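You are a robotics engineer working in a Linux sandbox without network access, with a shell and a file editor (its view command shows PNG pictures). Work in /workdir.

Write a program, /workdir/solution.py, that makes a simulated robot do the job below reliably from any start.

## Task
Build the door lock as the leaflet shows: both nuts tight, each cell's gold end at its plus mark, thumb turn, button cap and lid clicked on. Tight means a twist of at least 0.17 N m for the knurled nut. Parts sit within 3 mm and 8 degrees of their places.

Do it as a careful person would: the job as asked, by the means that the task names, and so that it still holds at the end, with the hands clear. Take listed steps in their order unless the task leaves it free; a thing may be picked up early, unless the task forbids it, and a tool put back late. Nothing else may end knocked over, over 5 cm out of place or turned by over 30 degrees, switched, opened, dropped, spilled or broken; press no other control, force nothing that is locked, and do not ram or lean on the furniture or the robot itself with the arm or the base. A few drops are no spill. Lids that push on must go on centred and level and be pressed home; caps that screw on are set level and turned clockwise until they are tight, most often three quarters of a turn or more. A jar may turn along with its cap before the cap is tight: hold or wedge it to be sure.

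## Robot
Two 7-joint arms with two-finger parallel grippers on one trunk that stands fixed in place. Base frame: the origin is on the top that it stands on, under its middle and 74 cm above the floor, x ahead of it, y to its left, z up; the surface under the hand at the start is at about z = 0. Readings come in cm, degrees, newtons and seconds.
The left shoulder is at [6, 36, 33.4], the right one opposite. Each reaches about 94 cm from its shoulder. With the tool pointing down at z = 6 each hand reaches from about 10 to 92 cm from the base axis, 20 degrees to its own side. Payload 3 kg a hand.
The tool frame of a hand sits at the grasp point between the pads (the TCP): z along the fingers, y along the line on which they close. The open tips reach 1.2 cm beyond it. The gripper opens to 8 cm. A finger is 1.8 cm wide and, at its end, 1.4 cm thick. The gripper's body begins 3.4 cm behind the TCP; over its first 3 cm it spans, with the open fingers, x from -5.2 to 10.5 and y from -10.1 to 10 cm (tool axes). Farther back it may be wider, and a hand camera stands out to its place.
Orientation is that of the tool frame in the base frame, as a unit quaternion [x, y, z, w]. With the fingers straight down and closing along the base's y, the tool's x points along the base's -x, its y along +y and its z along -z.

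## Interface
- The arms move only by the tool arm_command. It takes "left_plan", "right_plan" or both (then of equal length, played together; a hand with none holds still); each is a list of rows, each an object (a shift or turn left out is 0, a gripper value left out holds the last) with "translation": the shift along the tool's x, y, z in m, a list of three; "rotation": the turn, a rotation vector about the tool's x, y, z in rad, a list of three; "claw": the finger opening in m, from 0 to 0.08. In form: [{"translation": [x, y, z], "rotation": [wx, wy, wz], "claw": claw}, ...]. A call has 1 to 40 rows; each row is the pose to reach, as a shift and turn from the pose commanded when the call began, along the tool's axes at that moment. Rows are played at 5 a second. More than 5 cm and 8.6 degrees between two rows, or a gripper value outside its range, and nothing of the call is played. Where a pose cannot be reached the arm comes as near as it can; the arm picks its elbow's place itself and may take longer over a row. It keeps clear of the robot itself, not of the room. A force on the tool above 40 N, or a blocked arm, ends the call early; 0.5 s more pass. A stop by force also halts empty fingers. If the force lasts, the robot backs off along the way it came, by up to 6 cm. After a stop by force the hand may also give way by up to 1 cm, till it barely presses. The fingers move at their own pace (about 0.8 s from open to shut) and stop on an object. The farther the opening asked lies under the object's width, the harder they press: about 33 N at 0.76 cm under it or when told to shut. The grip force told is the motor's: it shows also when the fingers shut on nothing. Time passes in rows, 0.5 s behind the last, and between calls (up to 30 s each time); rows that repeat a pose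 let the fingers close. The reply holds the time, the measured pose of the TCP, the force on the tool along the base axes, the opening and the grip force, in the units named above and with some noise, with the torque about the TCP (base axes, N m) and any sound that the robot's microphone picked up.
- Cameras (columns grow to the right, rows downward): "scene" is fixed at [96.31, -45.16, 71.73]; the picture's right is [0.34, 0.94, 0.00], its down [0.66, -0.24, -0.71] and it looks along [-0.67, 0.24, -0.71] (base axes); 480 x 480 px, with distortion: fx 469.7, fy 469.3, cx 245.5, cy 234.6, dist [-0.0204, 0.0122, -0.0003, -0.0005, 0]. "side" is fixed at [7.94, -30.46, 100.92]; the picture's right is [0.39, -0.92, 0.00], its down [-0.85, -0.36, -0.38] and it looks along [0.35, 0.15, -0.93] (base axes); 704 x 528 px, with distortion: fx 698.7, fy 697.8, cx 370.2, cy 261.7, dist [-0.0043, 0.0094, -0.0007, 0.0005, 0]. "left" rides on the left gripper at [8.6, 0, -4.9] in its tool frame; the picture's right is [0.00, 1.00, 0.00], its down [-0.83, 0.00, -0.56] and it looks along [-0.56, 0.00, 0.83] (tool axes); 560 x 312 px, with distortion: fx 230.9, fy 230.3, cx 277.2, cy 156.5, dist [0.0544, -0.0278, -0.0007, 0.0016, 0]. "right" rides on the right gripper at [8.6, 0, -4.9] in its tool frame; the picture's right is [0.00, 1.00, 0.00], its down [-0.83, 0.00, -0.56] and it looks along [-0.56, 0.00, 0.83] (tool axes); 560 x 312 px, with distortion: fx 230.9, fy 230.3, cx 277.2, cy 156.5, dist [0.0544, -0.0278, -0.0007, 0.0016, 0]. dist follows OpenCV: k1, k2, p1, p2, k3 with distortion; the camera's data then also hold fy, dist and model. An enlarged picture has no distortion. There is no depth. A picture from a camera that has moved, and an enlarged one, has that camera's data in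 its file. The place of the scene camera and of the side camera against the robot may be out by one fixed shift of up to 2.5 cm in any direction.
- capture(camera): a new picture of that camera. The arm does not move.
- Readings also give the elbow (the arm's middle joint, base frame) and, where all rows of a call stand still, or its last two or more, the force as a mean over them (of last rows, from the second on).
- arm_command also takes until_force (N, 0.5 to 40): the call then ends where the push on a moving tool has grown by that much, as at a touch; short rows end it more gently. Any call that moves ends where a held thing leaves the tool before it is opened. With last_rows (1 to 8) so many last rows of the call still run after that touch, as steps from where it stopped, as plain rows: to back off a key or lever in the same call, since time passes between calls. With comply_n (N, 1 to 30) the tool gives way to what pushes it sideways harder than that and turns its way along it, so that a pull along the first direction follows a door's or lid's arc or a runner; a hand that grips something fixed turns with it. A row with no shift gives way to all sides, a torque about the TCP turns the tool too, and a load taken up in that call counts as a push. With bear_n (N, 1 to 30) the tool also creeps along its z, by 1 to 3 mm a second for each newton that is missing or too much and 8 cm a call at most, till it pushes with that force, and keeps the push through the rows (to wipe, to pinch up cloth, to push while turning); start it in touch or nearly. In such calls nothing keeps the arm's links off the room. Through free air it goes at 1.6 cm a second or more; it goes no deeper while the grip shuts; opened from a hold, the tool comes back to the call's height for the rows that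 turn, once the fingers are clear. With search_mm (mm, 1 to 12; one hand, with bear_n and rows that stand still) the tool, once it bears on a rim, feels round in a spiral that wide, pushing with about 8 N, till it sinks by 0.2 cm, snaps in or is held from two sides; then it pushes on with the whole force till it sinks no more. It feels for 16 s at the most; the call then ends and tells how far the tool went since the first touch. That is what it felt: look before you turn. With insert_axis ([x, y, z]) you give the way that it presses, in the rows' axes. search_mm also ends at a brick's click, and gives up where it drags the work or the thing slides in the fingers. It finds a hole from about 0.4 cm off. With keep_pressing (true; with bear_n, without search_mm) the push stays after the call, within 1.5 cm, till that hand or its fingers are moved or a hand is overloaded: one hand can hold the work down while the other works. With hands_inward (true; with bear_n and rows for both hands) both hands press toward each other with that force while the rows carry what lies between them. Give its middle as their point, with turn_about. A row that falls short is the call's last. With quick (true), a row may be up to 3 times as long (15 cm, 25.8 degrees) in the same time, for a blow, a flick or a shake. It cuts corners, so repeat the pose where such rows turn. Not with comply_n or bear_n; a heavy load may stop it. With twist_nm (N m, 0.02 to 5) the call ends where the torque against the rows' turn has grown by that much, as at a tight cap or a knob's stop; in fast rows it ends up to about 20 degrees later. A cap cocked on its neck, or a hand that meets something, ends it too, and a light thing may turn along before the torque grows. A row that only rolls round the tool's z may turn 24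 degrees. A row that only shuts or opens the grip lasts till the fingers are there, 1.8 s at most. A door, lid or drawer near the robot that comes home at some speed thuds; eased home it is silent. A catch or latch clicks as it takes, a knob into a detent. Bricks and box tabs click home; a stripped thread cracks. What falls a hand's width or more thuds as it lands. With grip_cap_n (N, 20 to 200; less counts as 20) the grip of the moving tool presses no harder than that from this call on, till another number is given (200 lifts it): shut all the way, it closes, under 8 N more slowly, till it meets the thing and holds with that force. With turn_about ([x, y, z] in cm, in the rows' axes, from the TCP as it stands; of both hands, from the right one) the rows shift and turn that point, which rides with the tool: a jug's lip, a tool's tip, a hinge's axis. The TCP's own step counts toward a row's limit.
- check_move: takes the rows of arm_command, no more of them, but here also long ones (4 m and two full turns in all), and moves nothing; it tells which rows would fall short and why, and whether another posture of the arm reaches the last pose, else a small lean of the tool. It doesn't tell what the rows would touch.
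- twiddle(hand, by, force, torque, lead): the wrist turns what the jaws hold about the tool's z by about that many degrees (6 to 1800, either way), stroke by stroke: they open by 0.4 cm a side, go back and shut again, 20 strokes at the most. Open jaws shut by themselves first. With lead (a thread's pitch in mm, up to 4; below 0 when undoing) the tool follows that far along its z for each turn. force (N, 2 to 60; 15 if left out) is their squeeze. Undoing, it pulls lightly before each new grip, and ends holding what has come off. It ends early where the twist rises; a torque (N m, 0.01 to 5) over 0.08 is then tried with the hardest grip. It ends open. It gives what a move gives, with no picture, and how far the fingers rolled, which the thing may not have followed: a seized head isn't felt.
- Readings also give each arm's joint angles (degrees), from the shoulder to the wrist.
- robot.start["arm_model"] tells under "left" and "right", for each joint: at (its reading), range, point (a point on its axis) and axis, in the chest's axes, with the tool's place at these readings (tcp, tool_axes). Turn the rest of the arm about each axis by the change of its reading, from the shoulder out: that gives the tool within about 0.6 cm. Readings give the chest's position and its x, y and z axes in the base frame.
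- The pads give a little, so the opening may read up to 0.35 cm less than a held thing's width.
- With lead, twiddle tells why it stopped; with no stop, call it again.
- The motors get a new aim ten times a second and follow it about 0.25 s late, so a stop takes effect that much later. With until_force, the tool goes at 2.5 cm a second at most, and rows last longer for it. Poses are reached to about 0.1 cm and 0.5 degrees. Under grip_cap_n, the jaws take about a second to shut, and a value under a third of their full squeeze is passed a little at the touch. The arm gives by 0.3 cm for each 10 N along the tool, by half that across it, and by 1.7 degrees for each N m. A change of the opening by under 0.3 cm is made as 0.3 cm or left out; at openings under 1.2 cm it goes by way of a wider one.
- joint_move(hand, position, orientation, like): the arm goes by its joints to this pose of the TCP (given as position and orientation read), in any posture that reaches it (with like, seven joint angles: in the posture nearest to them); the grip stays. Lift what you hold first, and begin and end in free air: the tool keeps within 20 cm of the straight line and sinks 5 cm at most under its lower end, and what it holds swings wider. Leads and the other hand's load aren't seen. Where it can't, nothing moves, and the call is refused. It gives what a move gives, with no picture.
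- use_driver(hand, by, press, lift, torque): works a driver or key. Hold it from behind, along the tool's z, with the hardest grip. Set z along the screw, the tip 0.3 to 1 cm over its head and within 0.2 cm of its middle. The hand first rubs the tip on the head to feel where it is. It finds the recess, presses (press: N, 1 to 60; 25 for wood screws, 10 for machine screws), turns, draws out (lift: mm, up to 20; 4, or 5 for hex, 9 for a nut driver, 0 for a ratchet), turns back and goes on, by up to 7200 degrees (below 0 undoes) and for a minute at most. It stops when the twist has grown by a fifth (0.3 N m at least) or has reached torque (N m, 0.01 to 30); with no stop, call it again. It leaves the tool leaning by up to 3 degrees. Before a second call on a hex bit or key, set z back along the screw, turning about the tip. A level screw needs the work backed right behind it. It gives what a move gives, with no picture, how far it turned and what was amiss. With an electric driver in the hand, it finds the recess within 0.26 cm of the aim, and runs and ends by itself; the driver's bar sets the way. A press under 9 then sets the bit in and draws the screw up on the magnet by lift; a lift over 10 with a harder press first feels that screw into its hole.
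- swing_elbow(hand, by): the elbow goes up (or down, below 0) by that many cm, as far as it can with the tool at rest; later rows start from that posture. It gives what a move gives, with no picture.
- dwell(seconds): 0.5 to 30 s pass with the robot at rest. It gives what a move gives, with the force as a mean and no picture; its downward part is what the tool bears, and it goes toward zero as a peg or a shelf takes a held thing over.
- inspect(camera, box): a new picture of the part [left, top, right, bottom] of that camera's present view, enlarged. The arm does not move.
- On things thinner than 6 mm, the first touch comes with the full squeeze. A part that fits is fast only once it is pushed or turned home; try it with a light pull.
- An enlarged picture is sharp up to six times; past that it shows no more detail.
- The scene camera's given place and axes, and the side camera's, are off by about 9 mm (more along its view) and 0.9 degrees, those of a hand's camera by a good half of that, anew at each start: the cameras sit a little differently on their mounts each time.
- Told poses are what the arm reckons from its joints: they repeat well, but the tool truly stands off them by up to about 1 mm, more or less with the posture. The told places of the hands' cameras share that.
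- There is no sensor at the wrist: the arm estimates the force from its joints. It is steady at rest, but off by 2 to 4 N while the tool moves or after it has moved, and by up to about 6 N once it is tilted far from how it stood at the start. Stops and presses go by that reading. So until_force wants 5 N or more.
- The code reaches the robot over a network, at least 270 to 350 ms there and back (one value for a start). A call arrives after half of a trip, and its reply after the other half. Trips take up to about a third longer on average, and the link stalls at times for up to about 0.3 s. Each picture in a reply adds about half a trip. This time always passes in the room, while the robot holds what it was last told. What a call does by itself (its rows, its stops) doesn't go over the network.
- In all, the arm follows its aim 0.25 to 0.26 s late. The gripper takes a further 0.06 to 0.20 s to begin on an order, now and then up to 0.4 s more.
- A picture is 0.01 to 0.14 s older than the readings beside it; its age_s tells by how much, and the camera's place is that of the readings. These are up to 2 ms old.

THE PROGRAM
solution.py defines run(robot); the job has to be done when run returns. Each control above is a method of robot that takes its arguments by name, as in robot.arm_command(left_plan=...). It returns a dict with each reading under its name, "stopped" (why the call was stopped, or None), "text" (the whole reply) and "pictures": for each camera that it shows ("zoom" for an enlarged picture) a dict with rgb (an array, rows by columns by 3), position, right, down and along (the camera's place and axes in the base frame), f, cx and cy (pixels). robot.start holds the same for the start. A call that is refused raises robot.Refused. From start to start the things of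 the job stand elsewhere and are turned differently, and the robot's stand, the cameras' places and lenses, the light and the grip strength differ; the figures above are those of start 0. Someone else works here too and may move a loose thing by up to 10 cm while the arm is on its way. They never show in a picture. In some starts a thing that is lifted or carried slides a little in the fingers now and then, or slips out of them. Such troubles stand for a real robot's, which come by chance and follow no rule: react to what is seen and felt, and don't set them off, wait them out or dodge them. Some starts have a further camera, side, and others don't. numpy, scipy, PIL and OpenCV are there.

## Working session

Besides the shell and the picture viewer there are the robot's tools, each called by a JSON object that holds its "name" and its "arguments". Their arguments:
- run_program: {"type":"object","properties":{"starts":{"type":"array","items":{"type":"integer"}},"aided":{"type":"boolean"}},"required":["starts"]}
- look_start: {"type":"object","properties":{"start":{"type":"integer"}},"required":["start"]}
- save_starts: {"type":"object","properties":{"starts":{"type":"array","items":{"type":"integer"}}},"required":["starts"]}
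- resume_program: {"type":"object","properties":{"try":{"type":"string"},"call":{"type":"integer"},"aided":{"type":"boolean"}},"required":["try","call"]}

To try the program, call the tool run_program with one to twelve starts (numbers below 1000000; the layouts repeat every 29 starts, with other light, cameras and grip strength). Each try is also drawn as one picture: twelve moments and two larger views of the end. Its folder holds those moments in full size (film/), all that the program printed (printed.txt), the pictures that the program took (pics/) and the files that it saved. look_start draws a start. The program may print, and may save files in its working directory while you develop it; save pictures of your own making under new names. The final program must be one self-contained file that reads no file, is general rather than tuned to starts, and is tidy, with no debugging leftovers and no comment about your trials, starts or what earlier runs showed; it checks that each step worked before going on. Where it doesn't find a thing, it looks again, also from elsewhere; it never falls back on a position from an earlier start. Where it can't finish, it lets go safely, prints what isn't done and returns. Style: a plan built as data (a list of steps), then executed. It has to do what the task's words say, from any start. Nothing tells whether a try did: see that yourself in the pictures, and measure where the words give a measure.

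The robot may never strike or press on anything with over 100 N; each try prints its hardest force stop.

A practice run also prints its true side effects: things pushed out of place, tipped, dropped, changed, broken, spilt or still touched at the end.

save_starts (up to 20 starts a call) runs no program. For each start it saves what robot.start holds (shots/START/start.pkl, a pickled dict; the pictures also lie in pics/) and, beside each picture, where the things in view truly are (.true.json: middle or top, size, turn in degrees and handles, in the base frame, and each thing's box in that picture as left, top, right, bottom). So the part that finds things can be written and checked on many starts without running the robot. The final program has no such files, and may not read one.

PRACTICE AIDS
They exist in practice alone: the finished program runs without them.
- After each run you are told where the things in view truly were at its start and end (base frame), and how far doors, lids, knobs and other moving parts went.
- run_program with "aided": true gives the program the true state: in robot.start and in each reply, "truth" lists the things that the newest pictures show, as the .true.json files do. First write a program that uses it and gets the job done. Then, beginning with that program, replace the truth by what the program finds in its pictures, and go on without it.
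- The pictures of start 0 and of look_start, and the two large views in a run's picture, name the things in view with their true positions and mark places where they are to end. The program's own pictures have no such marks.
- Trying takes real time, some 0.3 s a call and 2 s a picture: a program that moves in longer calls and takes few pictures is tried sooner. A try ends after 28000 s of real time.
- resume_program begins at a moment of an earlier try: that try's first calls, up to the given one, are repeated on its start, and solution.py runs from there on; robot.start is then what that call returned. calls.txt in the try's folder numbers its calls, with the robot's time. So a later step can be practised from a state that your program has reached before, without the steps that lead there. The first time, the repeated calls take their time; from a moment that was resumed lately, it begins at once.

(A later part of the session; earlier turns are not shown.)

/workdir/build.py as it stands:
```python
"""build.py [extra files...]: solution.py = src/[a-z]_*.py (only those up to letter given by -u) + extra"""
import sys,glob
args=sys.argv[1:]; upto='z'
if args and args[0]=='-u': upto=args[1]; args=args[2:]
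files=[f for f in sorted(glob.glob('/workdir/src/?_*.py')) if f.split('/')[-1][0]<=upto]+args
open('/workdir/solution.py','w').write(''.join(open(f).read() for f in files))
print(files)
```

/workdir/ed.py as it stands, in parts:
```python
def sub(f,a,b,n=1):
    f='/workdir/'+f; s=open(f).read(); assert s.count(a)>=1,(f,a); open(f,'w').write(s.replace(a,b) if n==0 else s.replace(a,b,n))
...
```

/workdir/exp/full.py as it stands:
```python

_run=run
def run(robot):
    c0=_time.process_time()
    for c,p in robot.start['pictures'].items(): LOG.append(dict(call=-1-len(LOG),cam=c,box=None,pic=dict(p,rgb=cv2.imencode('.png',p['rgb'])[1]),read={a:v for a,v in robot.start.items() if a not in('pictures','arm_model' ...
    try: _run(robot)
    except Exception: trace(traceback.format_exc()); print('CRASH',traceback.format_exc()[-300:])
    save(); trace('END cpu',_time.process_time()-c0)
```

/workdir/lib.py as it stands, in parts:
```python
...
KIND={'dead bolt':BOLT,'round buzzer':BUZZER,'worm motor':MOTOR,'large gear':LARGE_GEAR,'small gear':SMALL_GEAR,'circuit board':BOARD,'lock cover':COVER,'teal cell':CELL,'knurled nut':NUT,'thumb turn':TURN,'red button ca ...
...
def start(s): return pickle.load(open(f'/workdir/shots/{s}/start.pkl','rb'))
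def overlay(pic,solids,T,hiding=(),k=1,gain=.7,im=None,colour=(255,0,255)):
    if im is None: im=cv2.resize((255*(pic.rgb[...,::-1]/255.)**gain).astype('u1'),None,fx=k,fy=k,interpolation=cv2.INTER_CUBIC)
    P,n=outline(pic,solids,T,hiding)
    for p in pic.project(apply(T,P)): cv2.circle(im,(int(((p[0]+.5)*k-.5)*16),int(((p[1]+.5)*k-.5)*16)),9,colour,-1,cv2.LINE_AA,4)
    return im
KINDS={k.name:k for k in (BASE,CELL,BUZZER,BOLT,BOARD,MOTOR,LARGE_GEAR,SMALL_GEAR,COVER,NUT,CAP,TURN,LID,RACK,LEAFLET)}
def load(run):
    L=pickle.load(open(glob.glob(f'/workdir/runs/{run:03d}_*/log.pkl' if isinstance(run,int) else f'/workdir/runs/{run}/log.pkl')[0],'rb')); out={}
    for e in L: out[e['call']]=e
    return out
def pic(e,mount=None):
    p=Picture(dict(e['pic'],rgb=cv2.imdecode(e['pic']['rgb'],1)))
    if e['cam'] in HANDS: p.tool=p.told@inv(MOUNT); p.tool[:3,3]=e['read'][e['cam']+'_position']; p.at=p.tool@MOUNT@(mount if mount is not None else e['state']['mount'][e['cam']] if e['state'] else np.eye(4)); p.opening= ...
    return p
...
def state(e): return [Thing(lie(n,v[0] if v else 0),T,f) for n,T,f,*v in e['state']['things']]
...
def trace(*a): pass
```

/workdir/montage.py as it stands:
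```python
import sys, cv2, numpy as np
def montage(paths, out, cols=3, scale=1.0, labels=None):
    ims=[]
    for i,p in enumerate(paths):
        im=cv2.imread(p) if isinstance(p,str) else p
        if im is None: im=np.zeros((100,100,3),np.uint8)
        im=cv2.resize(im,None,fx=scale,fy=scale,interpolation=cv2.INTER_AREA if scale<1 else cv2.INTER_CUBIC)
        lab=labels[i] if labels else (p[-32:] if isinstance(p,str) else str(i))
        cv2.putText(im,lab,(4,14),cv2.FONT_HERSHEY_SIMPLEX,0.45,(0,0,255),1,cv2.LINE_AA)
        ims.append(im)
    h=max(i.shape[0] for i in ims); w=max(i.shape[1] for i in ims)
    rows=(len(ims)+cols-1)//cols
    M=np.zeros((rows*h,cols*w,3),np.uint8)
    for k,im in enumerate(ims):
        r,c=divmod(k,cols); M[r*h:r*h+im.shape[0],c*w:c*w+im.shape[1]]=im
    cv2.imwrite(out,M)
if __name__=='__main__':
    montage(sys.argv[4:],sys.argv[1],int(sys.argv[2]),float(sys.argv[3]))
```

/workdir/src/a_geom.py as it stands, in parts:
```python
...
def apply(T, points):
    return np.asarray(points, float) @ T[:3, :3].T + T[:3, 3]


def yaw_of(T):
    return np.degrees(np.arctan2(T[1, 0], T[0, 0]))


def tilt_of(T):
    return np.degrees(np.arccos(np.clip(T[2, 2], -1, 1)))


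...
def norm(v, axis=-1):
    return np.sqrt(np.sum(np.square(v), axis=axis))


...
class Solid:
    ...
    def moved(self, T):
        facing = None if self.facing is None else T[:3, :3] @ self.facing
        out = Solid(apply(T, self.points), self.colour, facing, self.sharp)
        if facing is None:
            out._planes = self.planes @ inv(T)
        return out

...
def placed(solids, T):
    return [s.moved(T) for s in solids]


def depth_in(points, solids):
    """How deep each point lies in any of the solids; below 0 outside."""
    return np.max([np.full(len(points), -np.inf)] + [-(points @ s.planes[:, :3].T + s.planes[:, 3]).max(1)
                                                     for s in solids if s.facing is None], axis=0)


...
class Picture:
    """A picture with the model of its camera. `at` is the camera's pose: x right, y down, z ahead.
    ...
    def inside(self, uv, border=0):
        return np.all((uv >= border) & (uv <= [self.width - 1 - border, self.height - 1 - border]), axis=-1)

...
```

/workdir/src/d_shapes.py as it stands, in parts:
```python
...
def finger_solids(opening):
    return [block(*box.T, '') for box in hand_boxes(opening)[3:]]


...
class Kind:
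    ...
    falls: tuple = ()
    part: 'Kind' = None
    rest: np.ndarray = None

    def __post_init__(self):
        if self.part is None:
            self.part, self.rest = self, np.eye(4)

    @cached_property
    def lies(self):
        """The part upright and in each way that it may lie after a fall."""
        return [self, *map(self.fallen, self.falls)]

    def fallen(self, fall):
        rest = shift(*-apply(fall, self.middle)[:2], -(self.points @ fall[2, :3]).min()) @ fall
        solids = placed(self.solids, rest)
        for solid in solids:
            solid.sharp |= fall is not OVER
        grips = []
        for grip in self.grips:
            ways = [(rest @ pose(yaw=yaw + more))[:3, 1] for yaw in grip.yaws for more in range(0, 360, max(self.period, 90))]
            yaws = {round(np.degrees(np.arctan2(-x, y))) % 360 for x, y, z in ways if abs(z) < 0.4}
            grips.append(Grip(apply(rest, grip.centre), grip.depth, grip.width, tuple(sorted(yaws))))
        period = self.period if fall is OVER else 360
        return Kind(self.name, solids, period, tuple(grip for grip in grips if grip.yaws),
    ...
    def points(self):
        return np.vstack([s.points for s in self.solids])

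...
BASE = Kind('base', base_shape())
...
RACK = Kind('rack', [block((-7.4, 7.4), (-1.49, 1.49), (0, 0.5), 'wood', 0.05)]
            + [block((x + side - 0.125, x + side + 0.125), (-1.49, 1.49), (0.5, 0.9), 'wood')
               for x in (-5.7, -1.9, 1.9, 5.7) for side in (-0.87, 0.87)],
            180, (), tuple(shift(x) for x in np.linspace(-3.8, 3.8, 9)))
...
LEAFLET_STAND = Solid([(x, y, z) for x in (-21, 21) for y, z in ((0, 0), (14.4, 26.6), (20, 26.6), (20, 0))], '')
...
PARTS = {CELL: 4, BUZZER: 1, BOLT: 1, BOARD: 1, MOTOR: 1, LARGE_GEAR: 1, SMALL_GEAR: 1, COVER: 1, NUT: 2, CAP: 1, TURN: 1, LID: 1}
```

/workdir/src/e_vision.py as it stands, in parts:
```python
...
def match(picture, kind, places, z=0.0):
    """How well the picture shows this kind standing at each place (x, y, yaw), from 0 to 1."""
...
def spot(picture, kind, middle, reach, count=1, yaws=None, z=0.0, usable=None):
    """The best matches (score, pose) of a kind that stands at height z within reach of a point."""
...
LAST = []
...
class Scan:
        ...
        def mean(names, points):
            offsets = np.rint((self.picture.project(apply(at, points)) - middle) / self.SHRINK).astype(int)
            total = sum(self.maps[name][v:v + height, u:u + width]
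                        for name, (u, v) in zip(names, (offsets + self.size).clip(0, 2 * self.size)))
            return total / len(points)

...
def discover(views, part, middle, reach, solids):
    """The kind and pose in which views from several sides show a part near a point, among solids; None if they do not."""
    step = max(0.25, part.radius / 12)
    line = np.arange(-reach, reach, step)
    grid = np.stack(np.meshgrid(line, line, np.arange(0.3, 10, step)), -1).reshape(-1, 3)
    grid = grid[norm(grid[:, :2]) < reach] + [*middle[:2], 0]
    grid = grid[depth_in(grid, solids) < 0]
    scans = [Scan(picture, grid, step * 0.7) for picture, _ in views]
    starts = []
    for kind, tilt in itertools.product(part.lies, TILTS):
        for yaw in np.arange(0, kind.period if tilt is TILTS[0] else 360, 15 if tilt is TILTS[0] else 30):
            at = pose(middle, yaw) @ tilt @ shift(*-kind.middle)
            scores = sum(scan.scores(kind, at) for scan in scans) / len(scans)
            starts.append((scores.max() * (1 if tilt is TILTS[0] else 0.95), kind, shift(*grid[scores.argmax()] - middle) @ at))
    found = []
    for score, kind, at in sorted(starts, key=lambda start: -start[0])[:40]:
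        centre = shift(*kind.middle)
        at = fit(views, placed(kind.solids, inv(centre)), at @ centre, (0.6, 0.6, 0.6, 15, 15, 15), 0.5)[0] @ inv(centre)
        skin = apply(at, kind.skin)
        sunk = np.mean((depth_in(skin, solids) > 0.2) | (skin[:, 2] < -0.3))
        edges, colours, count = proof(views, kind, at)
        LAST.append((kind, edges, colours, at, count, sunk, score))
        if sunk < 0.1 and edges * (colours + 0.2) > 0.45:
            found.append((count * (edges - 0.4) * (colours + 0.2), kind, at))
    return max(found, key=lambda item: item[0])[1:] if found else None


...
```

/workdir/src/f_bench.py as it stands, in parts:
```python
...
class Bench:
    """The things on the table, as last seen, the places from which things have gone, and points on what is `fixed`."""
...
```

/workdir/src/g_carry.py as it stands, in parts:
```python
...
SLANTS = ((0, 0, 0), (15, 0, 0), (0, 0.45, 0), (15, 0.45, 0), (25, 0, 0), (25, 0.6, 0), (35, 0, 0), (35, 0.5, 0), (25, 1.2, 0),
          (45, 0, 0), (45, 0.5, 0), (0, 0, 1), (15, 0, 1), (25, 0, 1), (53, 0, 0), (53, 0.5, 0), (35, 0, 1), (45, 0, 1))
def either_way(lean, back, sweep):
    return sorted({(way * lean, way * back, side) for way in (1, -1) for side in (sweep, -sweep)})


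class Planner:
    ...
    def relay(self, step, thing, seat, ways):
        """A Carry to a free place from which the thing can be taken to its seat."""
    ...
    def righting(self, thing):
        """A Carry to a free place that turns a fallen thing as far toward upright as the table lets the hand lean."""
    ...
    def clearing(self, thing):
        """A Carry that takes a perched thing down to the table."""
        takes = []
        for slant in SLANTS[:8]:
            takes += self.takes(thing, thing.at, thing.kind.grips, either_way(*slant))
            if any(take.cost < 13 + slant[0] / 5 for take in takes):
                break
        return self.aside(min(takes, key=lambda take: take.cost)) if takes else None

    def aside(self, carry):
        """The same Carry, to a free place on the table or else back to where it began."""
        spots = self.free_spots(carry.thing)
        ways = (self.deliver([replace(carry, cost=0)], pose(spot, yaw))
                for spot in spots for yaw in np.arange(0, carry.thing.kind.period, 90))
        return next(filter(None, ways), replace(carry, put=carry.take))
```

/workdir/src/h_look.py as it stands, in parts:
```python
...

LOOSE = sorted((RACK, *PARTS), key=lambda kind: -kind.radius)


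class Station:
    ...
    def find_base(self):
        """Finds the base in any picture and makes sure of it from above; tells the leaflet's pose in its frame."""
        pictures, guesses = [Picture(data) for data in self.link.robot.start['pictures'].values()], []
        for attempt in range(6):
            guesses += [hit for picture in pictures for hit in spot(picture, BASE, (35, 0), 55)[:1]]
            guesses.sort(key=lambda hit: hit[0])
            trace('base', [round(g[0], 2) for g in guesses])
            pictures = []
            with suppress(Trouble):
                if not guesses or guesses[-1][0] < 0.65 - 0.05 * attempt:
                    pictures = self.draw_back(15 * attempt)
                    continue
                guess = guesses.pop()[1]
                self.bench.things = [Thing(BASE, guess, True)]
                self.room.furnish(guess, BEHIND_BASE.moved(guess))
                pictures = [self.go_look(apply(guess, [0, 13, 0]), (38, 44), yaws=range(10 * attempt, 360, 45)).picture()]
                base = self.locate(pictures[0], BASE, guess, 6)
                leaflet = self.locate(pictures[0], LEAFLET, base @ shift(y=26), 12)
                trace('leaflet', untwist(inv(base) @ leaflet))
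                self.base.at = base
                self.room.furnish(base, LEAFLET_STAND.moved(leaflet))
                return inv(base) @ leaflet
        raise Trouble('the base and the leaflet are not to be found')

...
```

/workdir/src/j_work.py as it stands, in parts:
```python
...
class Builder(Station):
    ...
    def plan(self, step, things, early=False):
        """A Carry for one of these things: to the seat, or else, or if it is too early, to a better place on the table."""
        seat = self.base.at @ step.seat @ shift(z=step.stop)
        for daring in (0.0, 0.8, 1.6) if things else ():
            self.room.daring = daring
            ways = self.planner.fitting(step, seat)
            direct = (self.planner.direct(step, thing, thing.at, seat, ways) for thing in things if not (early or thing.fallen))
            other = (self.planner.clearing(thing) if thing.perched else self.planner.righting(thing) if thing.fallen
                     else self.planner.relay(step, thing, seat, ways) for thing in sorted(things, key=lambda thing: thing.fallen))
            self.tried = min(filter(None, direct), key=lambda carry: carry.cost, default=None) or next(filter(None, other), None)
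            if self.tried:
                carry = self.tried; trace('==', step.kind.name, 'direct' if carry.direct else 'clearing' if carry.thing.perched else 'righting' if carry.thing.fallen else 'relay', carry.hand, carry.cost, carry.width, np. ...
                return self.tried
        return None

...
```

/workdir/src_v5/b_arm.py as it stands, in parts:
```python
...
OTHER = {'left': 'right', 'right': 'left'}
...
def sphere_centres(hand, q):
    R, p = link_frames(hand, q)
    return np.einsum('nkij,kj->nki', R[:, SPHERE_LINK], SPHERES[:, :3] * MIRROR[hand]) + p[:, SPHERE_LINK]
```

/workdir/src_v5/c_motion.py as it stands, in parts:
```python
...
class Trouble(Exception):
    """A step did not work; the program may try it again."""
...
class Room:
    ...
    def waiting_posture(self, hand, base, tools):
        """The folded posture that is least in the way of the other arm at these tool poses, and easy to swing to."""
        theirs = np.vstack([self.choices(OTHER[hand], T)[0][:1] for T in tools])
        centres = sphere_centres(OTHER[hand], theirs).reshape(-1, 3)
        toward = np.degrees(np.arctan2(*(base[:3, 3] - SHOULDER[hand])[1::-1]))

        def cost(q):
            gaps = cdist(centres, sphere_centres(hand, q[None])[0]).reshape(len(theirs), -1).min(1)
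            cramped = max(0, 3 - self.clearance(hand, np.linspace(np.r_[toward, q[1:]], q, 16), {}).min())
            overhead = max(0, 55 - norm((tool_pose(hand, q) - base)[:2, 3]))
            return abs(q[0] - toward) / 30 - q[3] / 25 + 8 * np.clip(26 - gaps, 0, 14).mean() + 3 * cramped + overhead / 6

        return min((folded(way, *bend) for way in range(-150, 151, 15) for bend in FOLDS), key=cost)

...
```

View /workdir/view/a.png

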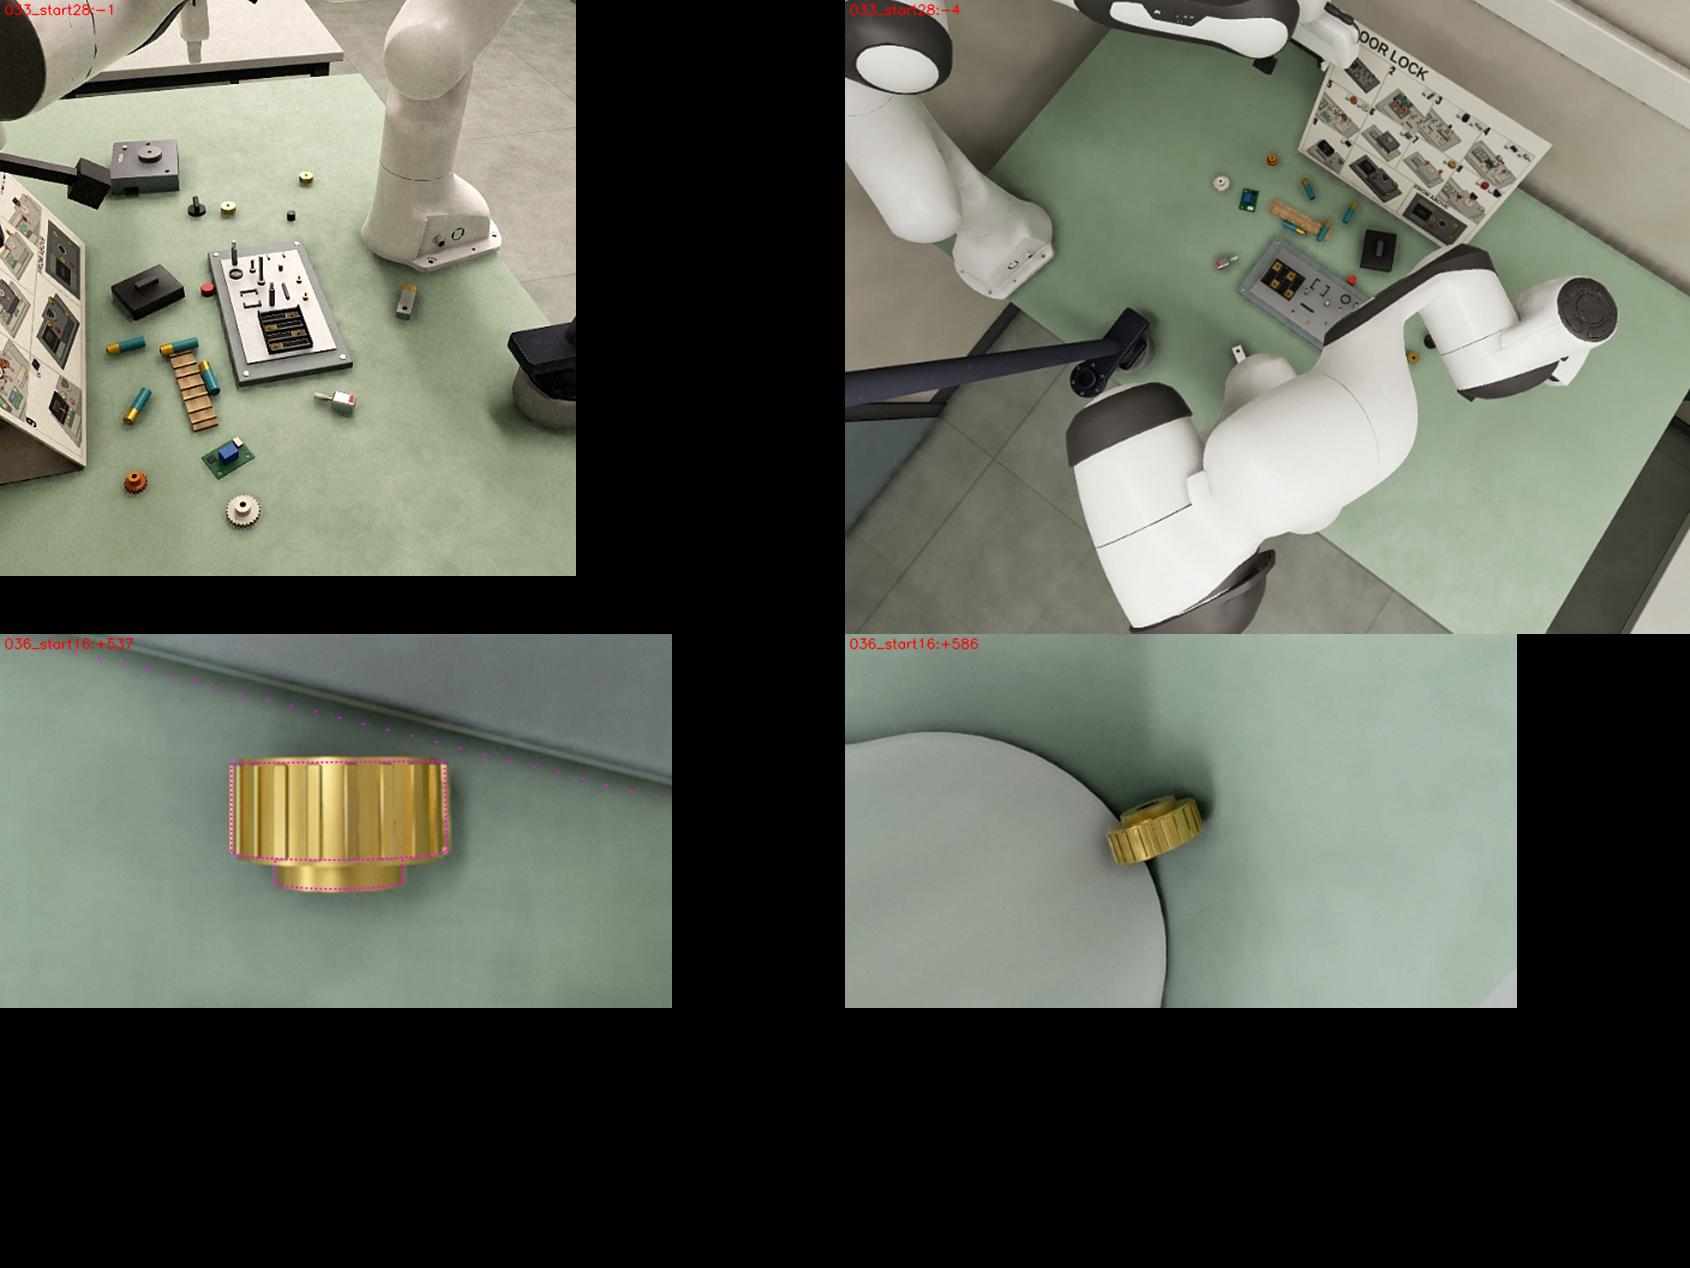

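```bash
cd /workdir && python - <<'E'
from ed import *
sub('src/h_look.py','''spot(picture, BASE, (35, 0), 55)[:1]]''','''spot(picture, BASE, (35, 0), 55, yaws=FACING_THE_ROBOT)[:1]]''')
sub('src/h_look.py','''LOOSE = sorted((RACK, *PARTS), key=lambda kind: -kind.radius)
''','''LOOSE = sorted((RACK, *PARTS), key=lambda kind: -kind.radius)
FACING_THE_ROBOT = range(-165, 0, 15)
''')
sub('src/c_motion.py','''        centres = sphere_centres(OTHER[hand], theirs)''','''        if not len(theirs):
            raise Trouble('the work is out of reach')
        centres = sphere_centres(OTHER[hand], theirs)''')
sub('src/d_shapes.py','''    @cached_property
    def skin(self):''','''    @cached_property
    def core(self):
        """Points all through the inside."""
        spans = zip(self.points.min(0), self.points.max(0))
        grid = np.array(list(itertools.product(*(np.linspace(low, high, 13) for low, high in spans))))
        return grid[depth_in(grid, self.solids) > 0.05]

    @cached_property
    def skin(self):''')
sub('src/e_vision.py','''        skin = apply(at, kind.skin)
        sunk = np.mean((depth_in(skin, solids) > 0.2) | (skin[:, 2] < -0.3))
''','''        core = apply(at, kind.core)
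        sunk = np.mean((depth_in(core, solids) > 0.1) | (core[:, 2] < -0.1))
''')
sub('src/g_carry.py','''        """A Carry that takes a perched thing down to the table."""
        takes = []
        for slant in SLANTS[:8]:
            takes += self.takes(thing, thing.at, thing.kind.grips, either_way(*slant))''','''        """A Carry that takes a thing from an awkward place to a free one, by any grip that holds it."""
        takes = []
        for slant in SLANTS:
            takes += self.takes(thing, thing.at, thing.kind.grips, either_way(*slant))''')
sub('src/g_carry.py','''    def aside(self, carry):''','''    def bettering(self, step, thing, seat, ways):
        """A Carry that leaves a thing easier to take to its seat."""
        if not thing.fallen:
            return self.relay(step, thing, seat, ways)
        return not thing.perched and self.righting(thing) or self.clearing(thing)

    def aside(self, carry):''')
sub('src/j_work.py','''            other = (self.planner.clearing(thing) if thing.perched else self.planner.righting(thing) if thing.fallen
                     else self.planner.relay(step, thing, seat, ways) for thing in sorted(things, key=lambda thing: thing.fallen))''','''            other = (self.planner.bettering(step, thing, seat, ways) for thing in sorted(things, key=lambda thing: thing.fallen))''')
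E
cat > t_disc.py <<'E'
"""t_disc.py run:call ... : redo a study offline"""
from lib import *
import re
def studies(run):
    for l in open(f'runs/{run}/trace.txt'):
        m=re.match(r'(\d+): study ([a-z ]+) \[(.*?)\] (\d) ',l)
        if m: yield int(m[1]),KINDS[m[2]],np.array(m[3].split(),float),int(m[4])
def setup(L,call,part,middle,n):
    calls=[c for c in L if 0<c<=call][-n:]; e=L[calls[-1]]; b=Bench(state(e)); reach=7.5+part.radius
    solids=[*b.solids(middle,reach),LEAFLET_STAND.moved(e['state']['tall'])] if e['state']['tall'] is not None else b.solids(middle,reach)
    views=[(p,solids+placed(finger_solids(p.opening),p.tool)) for p in (pic(L[c]) for c in calls)]
    tr=[t for c in calls for t in L[c]['read'].get('truth',[]) if KIND.get(t['name']) is part]
    return views,solids,tr
def centre(kind,at):
    P=kind.part.points; return apply(at@kind.rest,(P.min(0)+P.max(0))/2)
if __name__=='__main__':
    ims=[]
    for a in sys.argv[1:]:
        run,call=a.split(':'); L=load(run)
        for c,part,middle,n in studies(run):
            if c!=int(call): continue
            views,solids,tr=setup(L,c,part,middle,n); LAST[:]=[]; t=time.time()
            f=discover(views,part,middle,7.5,solids); print(a,part.name,f and (centre(*f).round(1),round(tilt_of(f[1]@f[0].rest))),sorted({(tuple(t['centre']),t.get('tilt')) for t in tr}),round(time.time()-t))
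            seen=[]
            for k,e,col,at,cnt,sunk,sc in sorted(LAST,key=lambda x:-x[4]*(x[1]-.4)*(x[2]+.2)):
                if len(seen)<4 and all(norm(centre(k,at)-s)>.6 for s in seen): seen.append(centre(k,at)); print(f'    {centre(k,at).round(1)} tilt {tilt_of(at@k.rest):.0f} e {e:.2f} c {col:.2f} n {cnt:.0f} sunk {sunk:.2f} s {sc:.2f}')
            for p,h in views: ims.append(overlay(p,f[0].solids,f[1],h,1.1) if f else overlay(p,[],np.eye(4),(),1.1))
    montage(ims,'view/a.png',3,1)
E
python t_disc.py 034_start10:459 036_start16:571 036_start16:595
python - <<'E'
import os; os.chdir('/workdir')
from lib import *
bad=0
for s in range(40):
    st=start(s); g=[(round(sc,2),c,T) for c,d in st['pictures'].items() for sc,T in spot(Picture(d),BASE,(35,0),55,yaws=FACING_THE_ROBOT)[:1]]
    sc,c,T=max(g,key=lambda x:x[0]); print(s,sc,c,T[:2,3].round(),round(yaw_of(T)),end=' | ')
E
```

```text
034_start10:459 motor (array([ 28.5, -22.9,   2.4]), 16) [((28.4, -22.9, 2.5), 14)] 7
    [ 28.5 -22.9   2.4] tilt 16 e 0.68 c 0.87 n 55 sunk 0.00 s 0.54
    [ 28.5 -23.4   3.2] tilt 16 e 0.47 c 0.88 n 63 sunk 0.00 s 0.42
    [ 28.6 -22.2   4.3] tilt 82 e 0.52 c 0.82 n 40 sunk 0.00 s 0.47
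    [ 28.5 -22.3   3.4] tilt 83 e 0.52 c 0.84 n 31 sunk 0.03 s 0.40
036_start16:571 nut None [((14.4, 33.7, 1.0), 90), ((31.3, 12.8, 1.0), 90)] 5
    [31.6 13.   1.8] tilt 90 e 0.60 c 0.85 n 49 sunk 0.38 s 0.33
    [31.8 12.8  0.2] tilt 23 e 0.55 c 0.87 n 31 sunk 0.41 s 0.32
    [31.9 12.6  2.2] tilt 145 e 0.31 c 0.76 n 58 sunk 0.16 s 0.32
036_start16:595 nut None [((14.4, 33.7, 1.0), 90), ((31.3, 12.8, 1.0), 90)] 7
    [43.2 31.   2.2] tilt 145 e 0.67 c 0.58 n 20 sunk 0.42 s 0.24
    [43.9 31.6  2.9] tilt 68 e 0.47 c 0.56 n 44 sunk 0.18 s 0.23
    [45.1 28.5  1.8] tilt 120 e 0.56 c 0.73 n 14 sunk 0.57 s 0.26
    [45.4 27.7  3.4] tilt 92 e 0.42 c 0.50 n 47 sunk 0.10 s 0.30
0 0.93 scene [ 31. -17.] -45 | 1 0.93 side [ 30. -24.] -91 | 2 0.88 scene [ 31. -23.] -89 | 3 0.74 side [ 31. -17.] -45 | 4 0.8 side [ 32. -16.] -47 | 5 0.87 side [ 35. -21.] -47 | 6 0.88 side [ 31. -17.] -46 | 7 0.9 scene [ 31. -14.] -44 | 8 0.71 side [41. 26.] -134 | 9 0.64 side [ 25. -20.] -92 | 10 0.93 scene [ 25. -19.] -90 | 11 0.94 side [ 25. -20.] -91 | 12 0.89 side [ 31. -17.] -45 | 13 0.72 scene [ 31. -16.] -44 | 14 0.79 side [ 32. -16.] -47 | 15 0.87 side [ 31. -16.] -46 | 16 0.86 scene [39. 22.] -136 | 17 0.79 side [ 32. -15.] -46 | 18 0.8 side [40. 26.] -135 | 19 0.84 side [ 32. -15.] -45 | 20 0.83 side [ 31. -17.] -46 | 21 0.84 side [ 31. -17.] -43 | 22 0.8 side [ 25. -19.] -91 | 23 0.84 side [ 30. -17.] -45 | 24 0.81 side [ 30. -17.] -46 | 25 0.76 side [ 30. -16.] -46 | 26 0.66 scene [ 34. -18.] -45 | 27 0.85 scene [ 34. -18.] -45 | 28 0.83 scene [ 32. -24.] -89 | 29 0.87 scene [ 30. -16.] -44 | 30 0.91 scene [ 32. -25.] -91 | 31 0.88 scene [ 30. -25.] -92 | 32 0.82 scene [ 31. -16.] -45 | 33 0.86 side [ 32. -17.] -48 | 34 0.86 side [ 35. -20.] -45 | 35 0.85 side [ 31. -16.] -45 | 36 0.86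 side [ 31. -18.] -45 | 37 0.68 side [40. 25.] -135 | 38 0.89 side [ 25. -17.] -91 | 39 0.94 side [ 25. -19.] -90 | 
```

View /workdir/view/a.png

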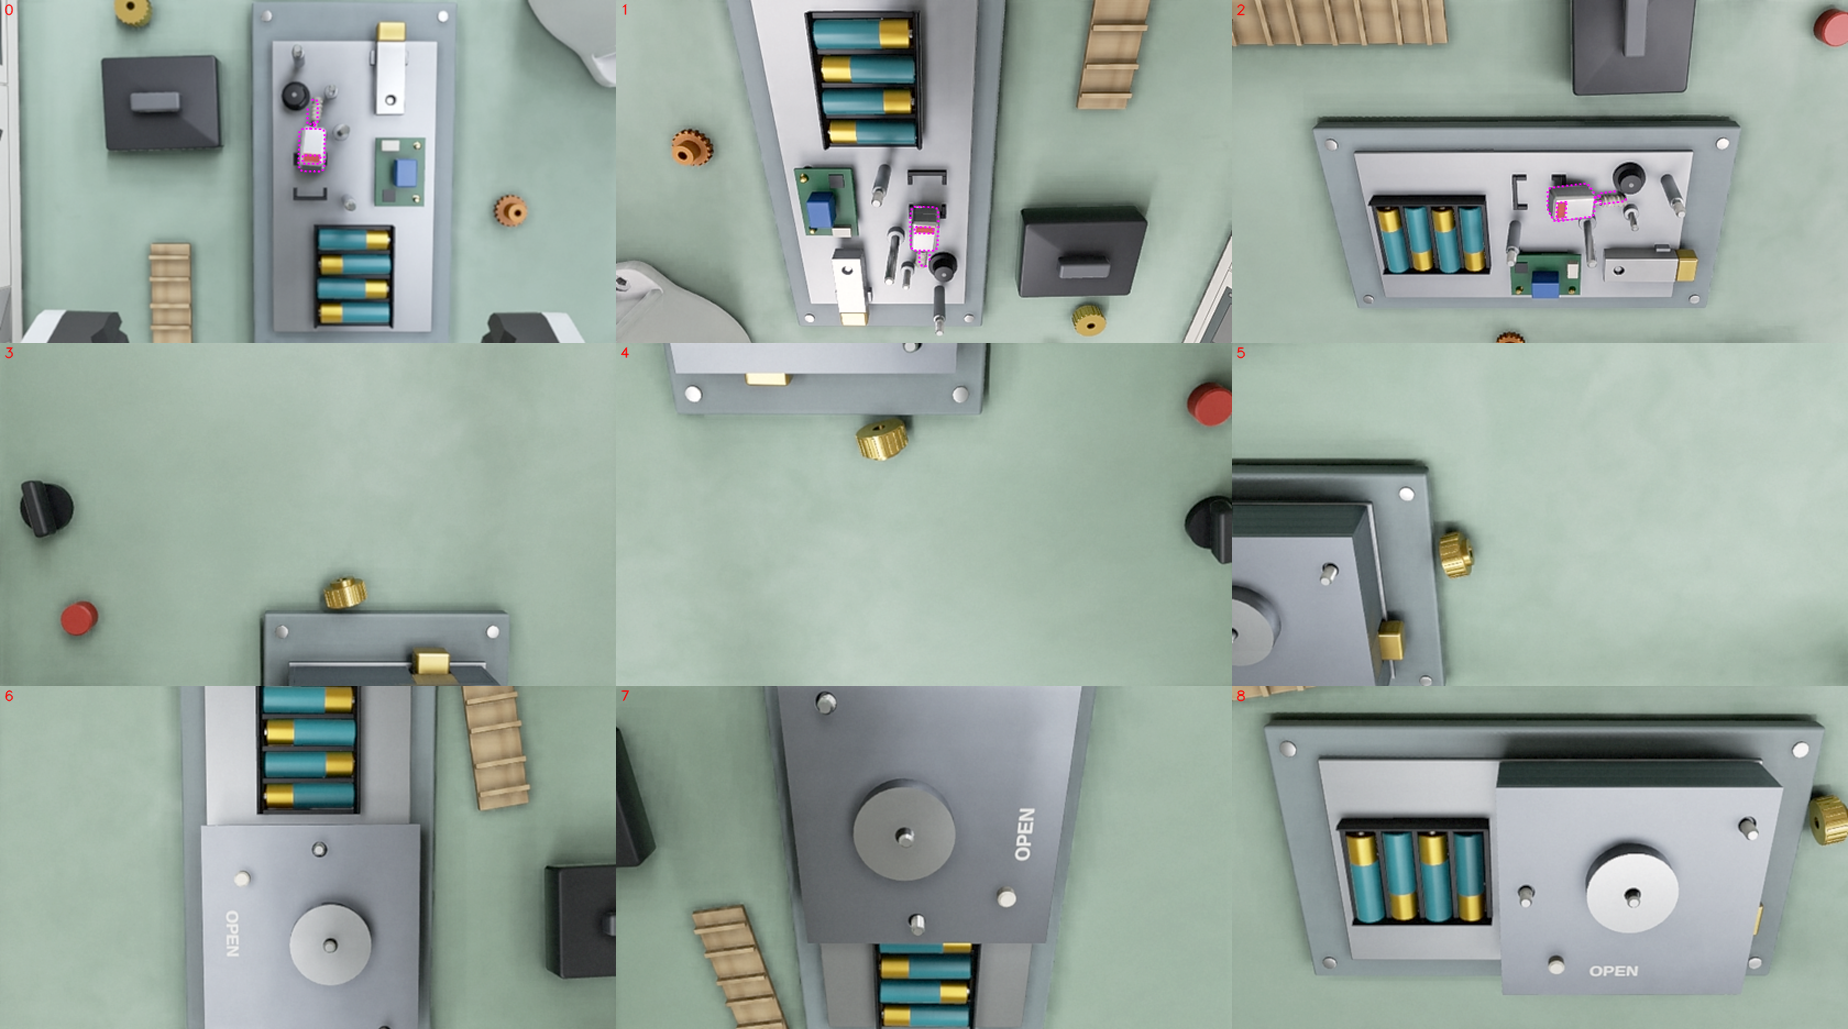

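```bash
cd /workdir && cat exp/drops.py && python build.py exp/dev.py exp/drops.py exp/full.py && python -c "import solution" && cp -r src src_v6 2>/dev/null; rm -f trace.txt
```

```text
_fit_in=Builder.fit_in; _dropped=set(); _rng=np.random.default_rng()
def _drop(self,step):
    if id(step) in _dropped or _rng.random()>(0.45 if step.kind in (CELL,NUT) else 0.8):
        _dropped.add(id(step)); return _fit_in(self,step)
    _dropped.add(id(step)); carry=self.carry; arm=self.arms[carry.hand]; self.go(arm,carry.put.above)
    for _ in range(30):
        if _rng.random()<0.35: goal=shift(*_rng.normal(0,.5,2),_rng.uniform(step.entry-step.stop+1.5,6+step.entry/2))@carry.put.part@carry.hold
        else:
            xy=apply(self.base.at,[_rng.uniform(-11,11),_rng.uniform(-6.5,6.5),0]); goal=shift(*(xy-arm.aim[:3,3])[:2])@arm.aim
        if arm.can_reach(goal): break
    else: goal=arm.aim
    arm.line(goal,1.5); trace('TESTDROP',step.kind.name,apply(inv(self.base.at),arm.at[:3,3]))
    arm.grip(min(8,carry.width+1.5)); self.rise(arm)
    raise Trouble('test drop')
Builder.fit_in=_drop
_do=Builder.do
def _do2(self,step):
    try: _do(self,step)
    except Impasse as e:
        trace('GAVEUP',step.kind.name,str(e)); print('GAVEUP',step.kind.name,e)
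        if step.kind is COVER: raise
        lost=[t for t in self.bench.things if t.perched]
        for t in lost: self.bench.things.remove(t)
        for part in PARTS: PARTS[part]-=self.bench.lacks(part)
        self.bench.gaps.clear()
Builder.do=_do2
_search=Station.search
def _short(self,kinds,around):
    if self.surveyed:
        for arm in (self.go_look(np.array([*around,0.7]),(d,)) for d in (35,)): self.notice(arm)
    else: _search(self,kinds,around)
Station.search=_short
['/workdir/src/a_geom.py', '/workdir/src/b_arm.py', '/workdir/src/c_motion.py', '/workdir/src/d_shapes.py', '/workdir/src/e_vision.py', '/workdir/src/f_bench.py', '/workdir/src/g_carry.py', '/workdir/src/h_look.py', '/workdir/src/i_steps.py', '/workdir/src/j_work.py', 'exp/dev.py', 'exp/drops.py', 'exp/full.py']
```

{"name": "run_program", "arguments": {"starts": [28,3,5,14,17,23,24,25,26,0,1,2], "aided": true}}

```text
start 28: the program ran to its end; ended at 5417 s after 2507 calls; force stops 0; side effects: none; picture: runs/037_start28/film.png
truly, at the start (base frame, cm): dead bolt middle [11.8, -20.5, 0.7], turned -121.0 degrees; round buzzer middle [22.9, -44.9, 0.7], turned -160.0 degrees; worm motor middle [27.0, -5.3, 0.9], turned -30.0 degrees; large gear middle [40.7, 6.6, 0.8], turned 57.0 degrees; small gear middle [51.5, 0.6, 0.8], turned -179.0 degrees; circuit board middle [41.1, -0.6, 0.8], turned -157.0 degrees; lock cover middle [45.3, -64.2, 2.3], turned 84.0 degrees; teal cell middle [41.5, -12.5, 0.7], turned -171.0 degrees; teal cell middle [50.6, -9.8, 0.7], turned -31.0 degrees; teal cell middle [51.4, -20.5, 0.7], turned -81.0 degrees; teal cell middle [44.6, -18.3, 1.2], turned -83.0 degrees; knurled nut middle [32.8, -49.0, 0.7], turned -153.0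 degrees; knurled nut middle [17.6, -55.5, 0.7], turned 59.0 degrees; thumb turn middle [38.0, -50.3, 1.1], turned -92.0 degrees; red button cap middle [39.2, -29.3, 0.6], turned 129.0 degrees; battery lid middle [47.6, -30.3, 1.6], turned 26.0 degrees
truly, at the end (base frame, cm): dead bolt middle [27.4, -37.3, 1.9], turned -121.0 degrees; worm motor middle [26.9, -3.3, 0.9], turned 26.0 degrees; large gear middle [31.5, -28.0, 3.0], turned -11.0 degrees; small gear middle [32.2, -30.9, 3.0], turned -17.0 degrees; circuit board middle [27.3, -25.1, 3.0], turned -90.0 degrees; lock cover middle [30.6, -28.1, 3.9], turned -90.0 degrees; teal cell middle [29.4, -4.4, 0.7], turned -40.0 degrees; teal cell middle [30.6, -16.6, 2.3], turned 90.0 degrees; teal cell middle [30.5, -18.4, 2.3], turned 89.0 degrees; teal cell middle [30.5, -14.8, 2.3], turned -90.0 degrees; knurled nut middle [34.5, -33.1, 5.7], turned 159.0 degrees; knurled nut middle [31.0, -23.1, 5.7], turned 66.0 degrees; thumb turn middle [31.5, -28.0, 7.3], turned 89.0 degrees; red button cap middle [28.5, -20.2, 2.9], turned 90.0 degrees; battery lid middle [30.5, -17.4, 3.5], turned -90.0 degrees
.
Trouble with the bolt: the fingers did not get it right.
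Trouble with the bolt: it is not under the hand.
Trouble with the bolt: the fingers did not get it right.
Trouble with the bolt: it is not under the hand.
Trouble with the bolt: it is not under the hand.
Trouble with the bolt: it is not under the hand.
Trouble with the bolt: it is not under the hand.
GAVEUP bolt the bolt could not be fitted
Trouble with the board: test drop.
Trouble with the motor: the hand met something.
Trouble with the motor: the hand met something.
Trouble with the motor: the hand met something.
Trouble with the motor: the hand met something.
Trouble with the motor: the hand met something.
Trouble with the motor: the hand met something.
Trouble with the motor: the hand met something.
Trouble with the motor: the hand met something.
Trouble with the motor: the hand met something.
Trouble with the motor: the hand met something.
Trouble with the motor: the hand met something.
Trouble with the motor: the hand met something.
Trouble with the motor: the hand met something.
Trouble with the motor: the hand met something.
Trouble with the motor: the hand met something.
Trouble with the motor: the hand met something.
Trouble with the motor: the hand met something.
Trouble with the motor: the hand met something.
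Trouble with the motor: the hand met something.
Trouble with the motor: the hand met something.
GAVEUP motor the motor could not be fitted
Trouble with the small gear: test drop.
Trouble with the cover: test drop.
Trouble with the button cap: test drop.
GAVEUP button cap no hand can take the button cap
Trouble with the thumb turn: test drop.
Trouble with the thumb turn: it is not under the hand.
Trouble with the lid: test drop.
Trouble with the lid: it does not lie as it did.
Trouble with the lid: it does not go into its seat.
Trouble with the lid: it is not fast.
Trouble with the lid: it is not fast.
Trouble with the lid: it is not fast.
Trouble with the lid: it is not fast.
Trouble with the lid: it is not fast.
Trouble with the lid: it is not fast.
Trouble with the lid: it is not fast.
Trouble with the lid: it is not fast.
Trouble with the lid: it is not fast.
Trouble with the lid: it is not fast.
Trouble with the lid: it is not fast.
Trouble with the lid: it is not fast.
Trouble with the lid: it is not fast.
Trouble with the lid: it is not fast.
Trouble with the lid: it is not fast.
Trouble with the lid: it is not fast.
GAVEUP lid the lid could not be fitted
The lock is built.

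start 3: the program ran to its end; ended at 3583 s after 1707 calls; force stops 0; side effects: none; picture: runs/037_start3/film.png
truly, at the start (base frame, cm): dead bolt middle [30.8, -29.8, 0.7], turned -49.0 degrees; round buzzer middle [50.1, -40.6, 0.7], turned -43.0 degrees; worm motor middle [33.1, 8.4, 0.9], turned 131.0 degrees; large gear middle [18.9, 19.6, 0.8], turned 84.0 degrees; small gear middle [36.2, -8.4, 0.8], turned -33.0 degrees; circuit board middle [12.3, -23.3, 0.8], turned 77.0 degrees; lock cover middle [65.8, -31.5, 2.3], turned -5.0 degrees; teal cell middle [20.3, -1.2, 0.7], turned 82.0 degrees; teal cell middle [15.0, -5.9, 0.7], turned 78.0 degrees; teal cell middle [41.0, 4.9, 0.7], turned -176.0 degrees; teal cell middle [37.0, -2.3, 1.2], turned -45.0 degrees; knurled nut middle [48.2, -18.7, 0.7], turned -37.0 degrees; knurled nut middle [50.5, -34.1, 0.7], turned -94.0 degrees; thumb turn middle [58.1, -15.0, 1.1], turned 91.0 degrees; red button cap middle [45.8, -27.5, 0.6], turned -56.0 degrees; battery lid middle [43.8, -6.1, 1.6], turned -48.0 degrees
truly, at the end (base frame, cm): dead bolt middle [35.7, -24.2, 2.3], turned -46.0 degrees; round buzzer middle [39.1, -18.2, 2.3], turned -25.0 degrees; worm motor middle [35.1, -15.7, 2.5], turned -45.0 degrees; large gear middle [35.0, -18.8, 3.0], turned 172.0 degrees; small gear middle [37.6, -20.2, 3.0], turned -51.0 degrees; circuit board middle [30.0, -18.5, 3.0], turned -18.0 degrees; lock cover middle [28.1, -13.2, 4.7], turned -48.0 degrees; teal cell middle [25.0, -10.2, 2.3], turned -45.0 degrees; teal cell middle [28.8, -13.9, 2.3], turned 134.0 degrees; teal cell middle [26.3, -11.4, 2.3], turned 135.0 degrees; teal cell middle [27.5, -12.7, 2.3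], turned 135.0 degrees; knurled nut middle [48.2, -18.7, 0.7], turned -37.0 degrees; knurled nut middle [50.5, -34.1, 0.7], turned -94.0 degrees; thumb turn middle [58.1, -15.0, 1.1], turned 91.0 degrees; red button cap middle [46.2, -27.5, 0.6], turned -54.0 degrees; battery lid middle [44.0, -6.0, 1.6], turned -47.0 degrees
Trouble with the cell: test drop.
Trouble with the cell: the left hand did not get where it was sent.
Trouble with the cell: the fingers did not get it right.
Trouble with the cell: it is not under the hand.
Trouble with the cell: the left arm was stopped on its way.
Trouble with the cell: test drop.
Trouble with the cell: the left hand did not get where it was sent.
Trouble with the buzzer: test drop.
Trouble with the bolt: test drop.
Trouble with the bolt: the left hand did not get where it was sent.
Trouble with the board: it does not lie as it did.
Trouble with the board: test drop.
Trouble with the motor: test drop.
Trouble with the motor: the hand met something.
Trouble with the large gear: test drop.
Trouble with the large gear: it is not under the hand.
Trouble with the small gear: test drop.
Trouble with the small gear: it does not lie as it did.
Trouble with the small gear: there is no room for the fingers.
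Trouble with the cover: test drop.
Trouble with the cover: the left hand did not get where it was sent.
GAVEUP cover the cover could not be fitted
Stopped: the cover could not be fitted.
Not done: cover, nut, nut, button cap, thumb turn, lid

start 5: the program ran to its end; ended at 5579 s after 2570 calls; force stops 0; side effects: dl button on the floor; picture: runs/037_start5/film.png
truly, at the start (base frame, cm): dead bolt middle [25.7, -27.6, 0.7], turned -170.0 degrees; round buzzer middle [35.3, -35.4, 0.7], turned -143.0 degrees; worm motor middle [16.1, -20.1, 0.9], turned -51.0 degrees; large gear middle [18.9, 9.1, 0.8], turned -148.0 degrees; small gear middle [22.7, 0.6, 0.8], turned -98.0 degrees; circuit board middle [25.8, -6.7, 0.8], turned -124.0 degrees; lock cover middle [68.0, -29.0, 2.3], turned 51.0 degrees; teal cell middle [25.0, 15.4, 0.7], turned -158.0 degrees; teal cell middle [36.3, 7.7, 0.7], turned -103.0 degrees; teal cell middle [34.6, -2.6, 1.2], turned -57.0 degrees; teal cell middle [41.9, 2.2, 0.7], turned 179.0 degrees; knurled nut middle [56.1, -33.4, 0.7], turned 43.0 degrees; knurled nut middle [47.8, -34.3, 0.7], turned -7.0 degrees; thumb turn middle [62.5, -18.1, 1.1], turned 46.0 degrees; red button cap middle [51.7, -25.8, 0.6], turned 157.0 degrees; battery lid middle [50.4, -13.2, 1.6], turned -94.0 degrees
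truly, at the end (base frame, cm): dead bolt middle [39.3, -27.8, 2.3], turned -45.0 degrees; round buzzer middle [21.9, -12.7, 0.7], turned -91.0 degrees; worm motor middle [38.6, -19.2, 2.5], turned -45.0 degrees; large gear middle [38.6, -22.2, 3.0], turned -53.0 degrees; small gear middle [41.1, -23.9, 3.0], turned 113.0 degrees; circuit board middle [33.6, -23.2, 3.0], turned -45.0 degrees; lock cover middle [37.9, -23.0, 3.8], turned -45.0 degrees; teal cell middle [32.4, -17.4, 2.3], turned 135.0 degrees; teal cell middle [29.8, -14.9, 2.3], turned -45.0 degrees; teal cell middle [28.5, -13.7, 2.3], turned -45.0 degrees; teal cell middle [31.0, -16.2, 2.3], turned -46.0 degrees; knurled nut middle [34.7, -19.1, 5.7], turned -61.0 degrees; knurled nut middle [44.3, -23.7, 5.7], turned -38.0 degrees; thumb turn middle [17.3, -33.1, 1.0], turned -99.0 degrees; red button cap middle [61.8, -150.7, -73.1], turned -180.0 degrees; battery lid middle [30.4, -15.5, 3.2], turned 135.0 degrees
der the hand.
Trouble with the buzzer: it is not under the hand.
Trouble with the buzzer: it is not under the hand.
Trouble with the buzzer: the hand met something.
Trouble with the buzzer: it is not under the hand.
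GAVEUP buzzer no hand can take the buzzer
Trouble with the bolt: test drop.
Trouble with the bolt: it is not under the hand.
Trouble with the bolt: it is not under the hand.
Trouble with the bolt: the fingers did not get it right.
Trouble with the bolt: it is not under the hand.
Trouble with the bolt: it is not under the hand.
Trouble with the bolt: it is not under the hand.
Trouble with the bolt: the fingers did not get it right.
Trouble with the bolt: it is not under the hand.
Trouble with the bolt: it is not under the hand.
Trouble with the board: test drop.
Trouble with the large gear: test drop.
Trouble with the nut: test drop.
Trouble with the button cap: test drop.
GAVEUP button cap the button cap is not to be found
Trouble with the thumb turn: test drop.
Trouble with the thumb turn: the left hand did not get where it was sent.
Trouble with the thumb turn: the left hand did not get where it was sent.
Trouble with the thumb turn: the left hand did not get where it was sent.
Trouble with the thumb turn: the left hand did not get where it was sent.
Trouble with the thumb turn: the left hand did not get where it was sent.
Trouble with the thumb turn: the left hand did not get where it was sent.
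Trouble with the thumb turn: the left hand did not get where it was sent.
Trouble with the thumb turn: the left hand did not get where it was sent.
Trouble with the thumb turn: the left hand did not get where it was sent.
Trouble with the thumb turn: the left hand did not get where it was sent.
Trouble with the thumb turn: the left hand did not get where it was sent.
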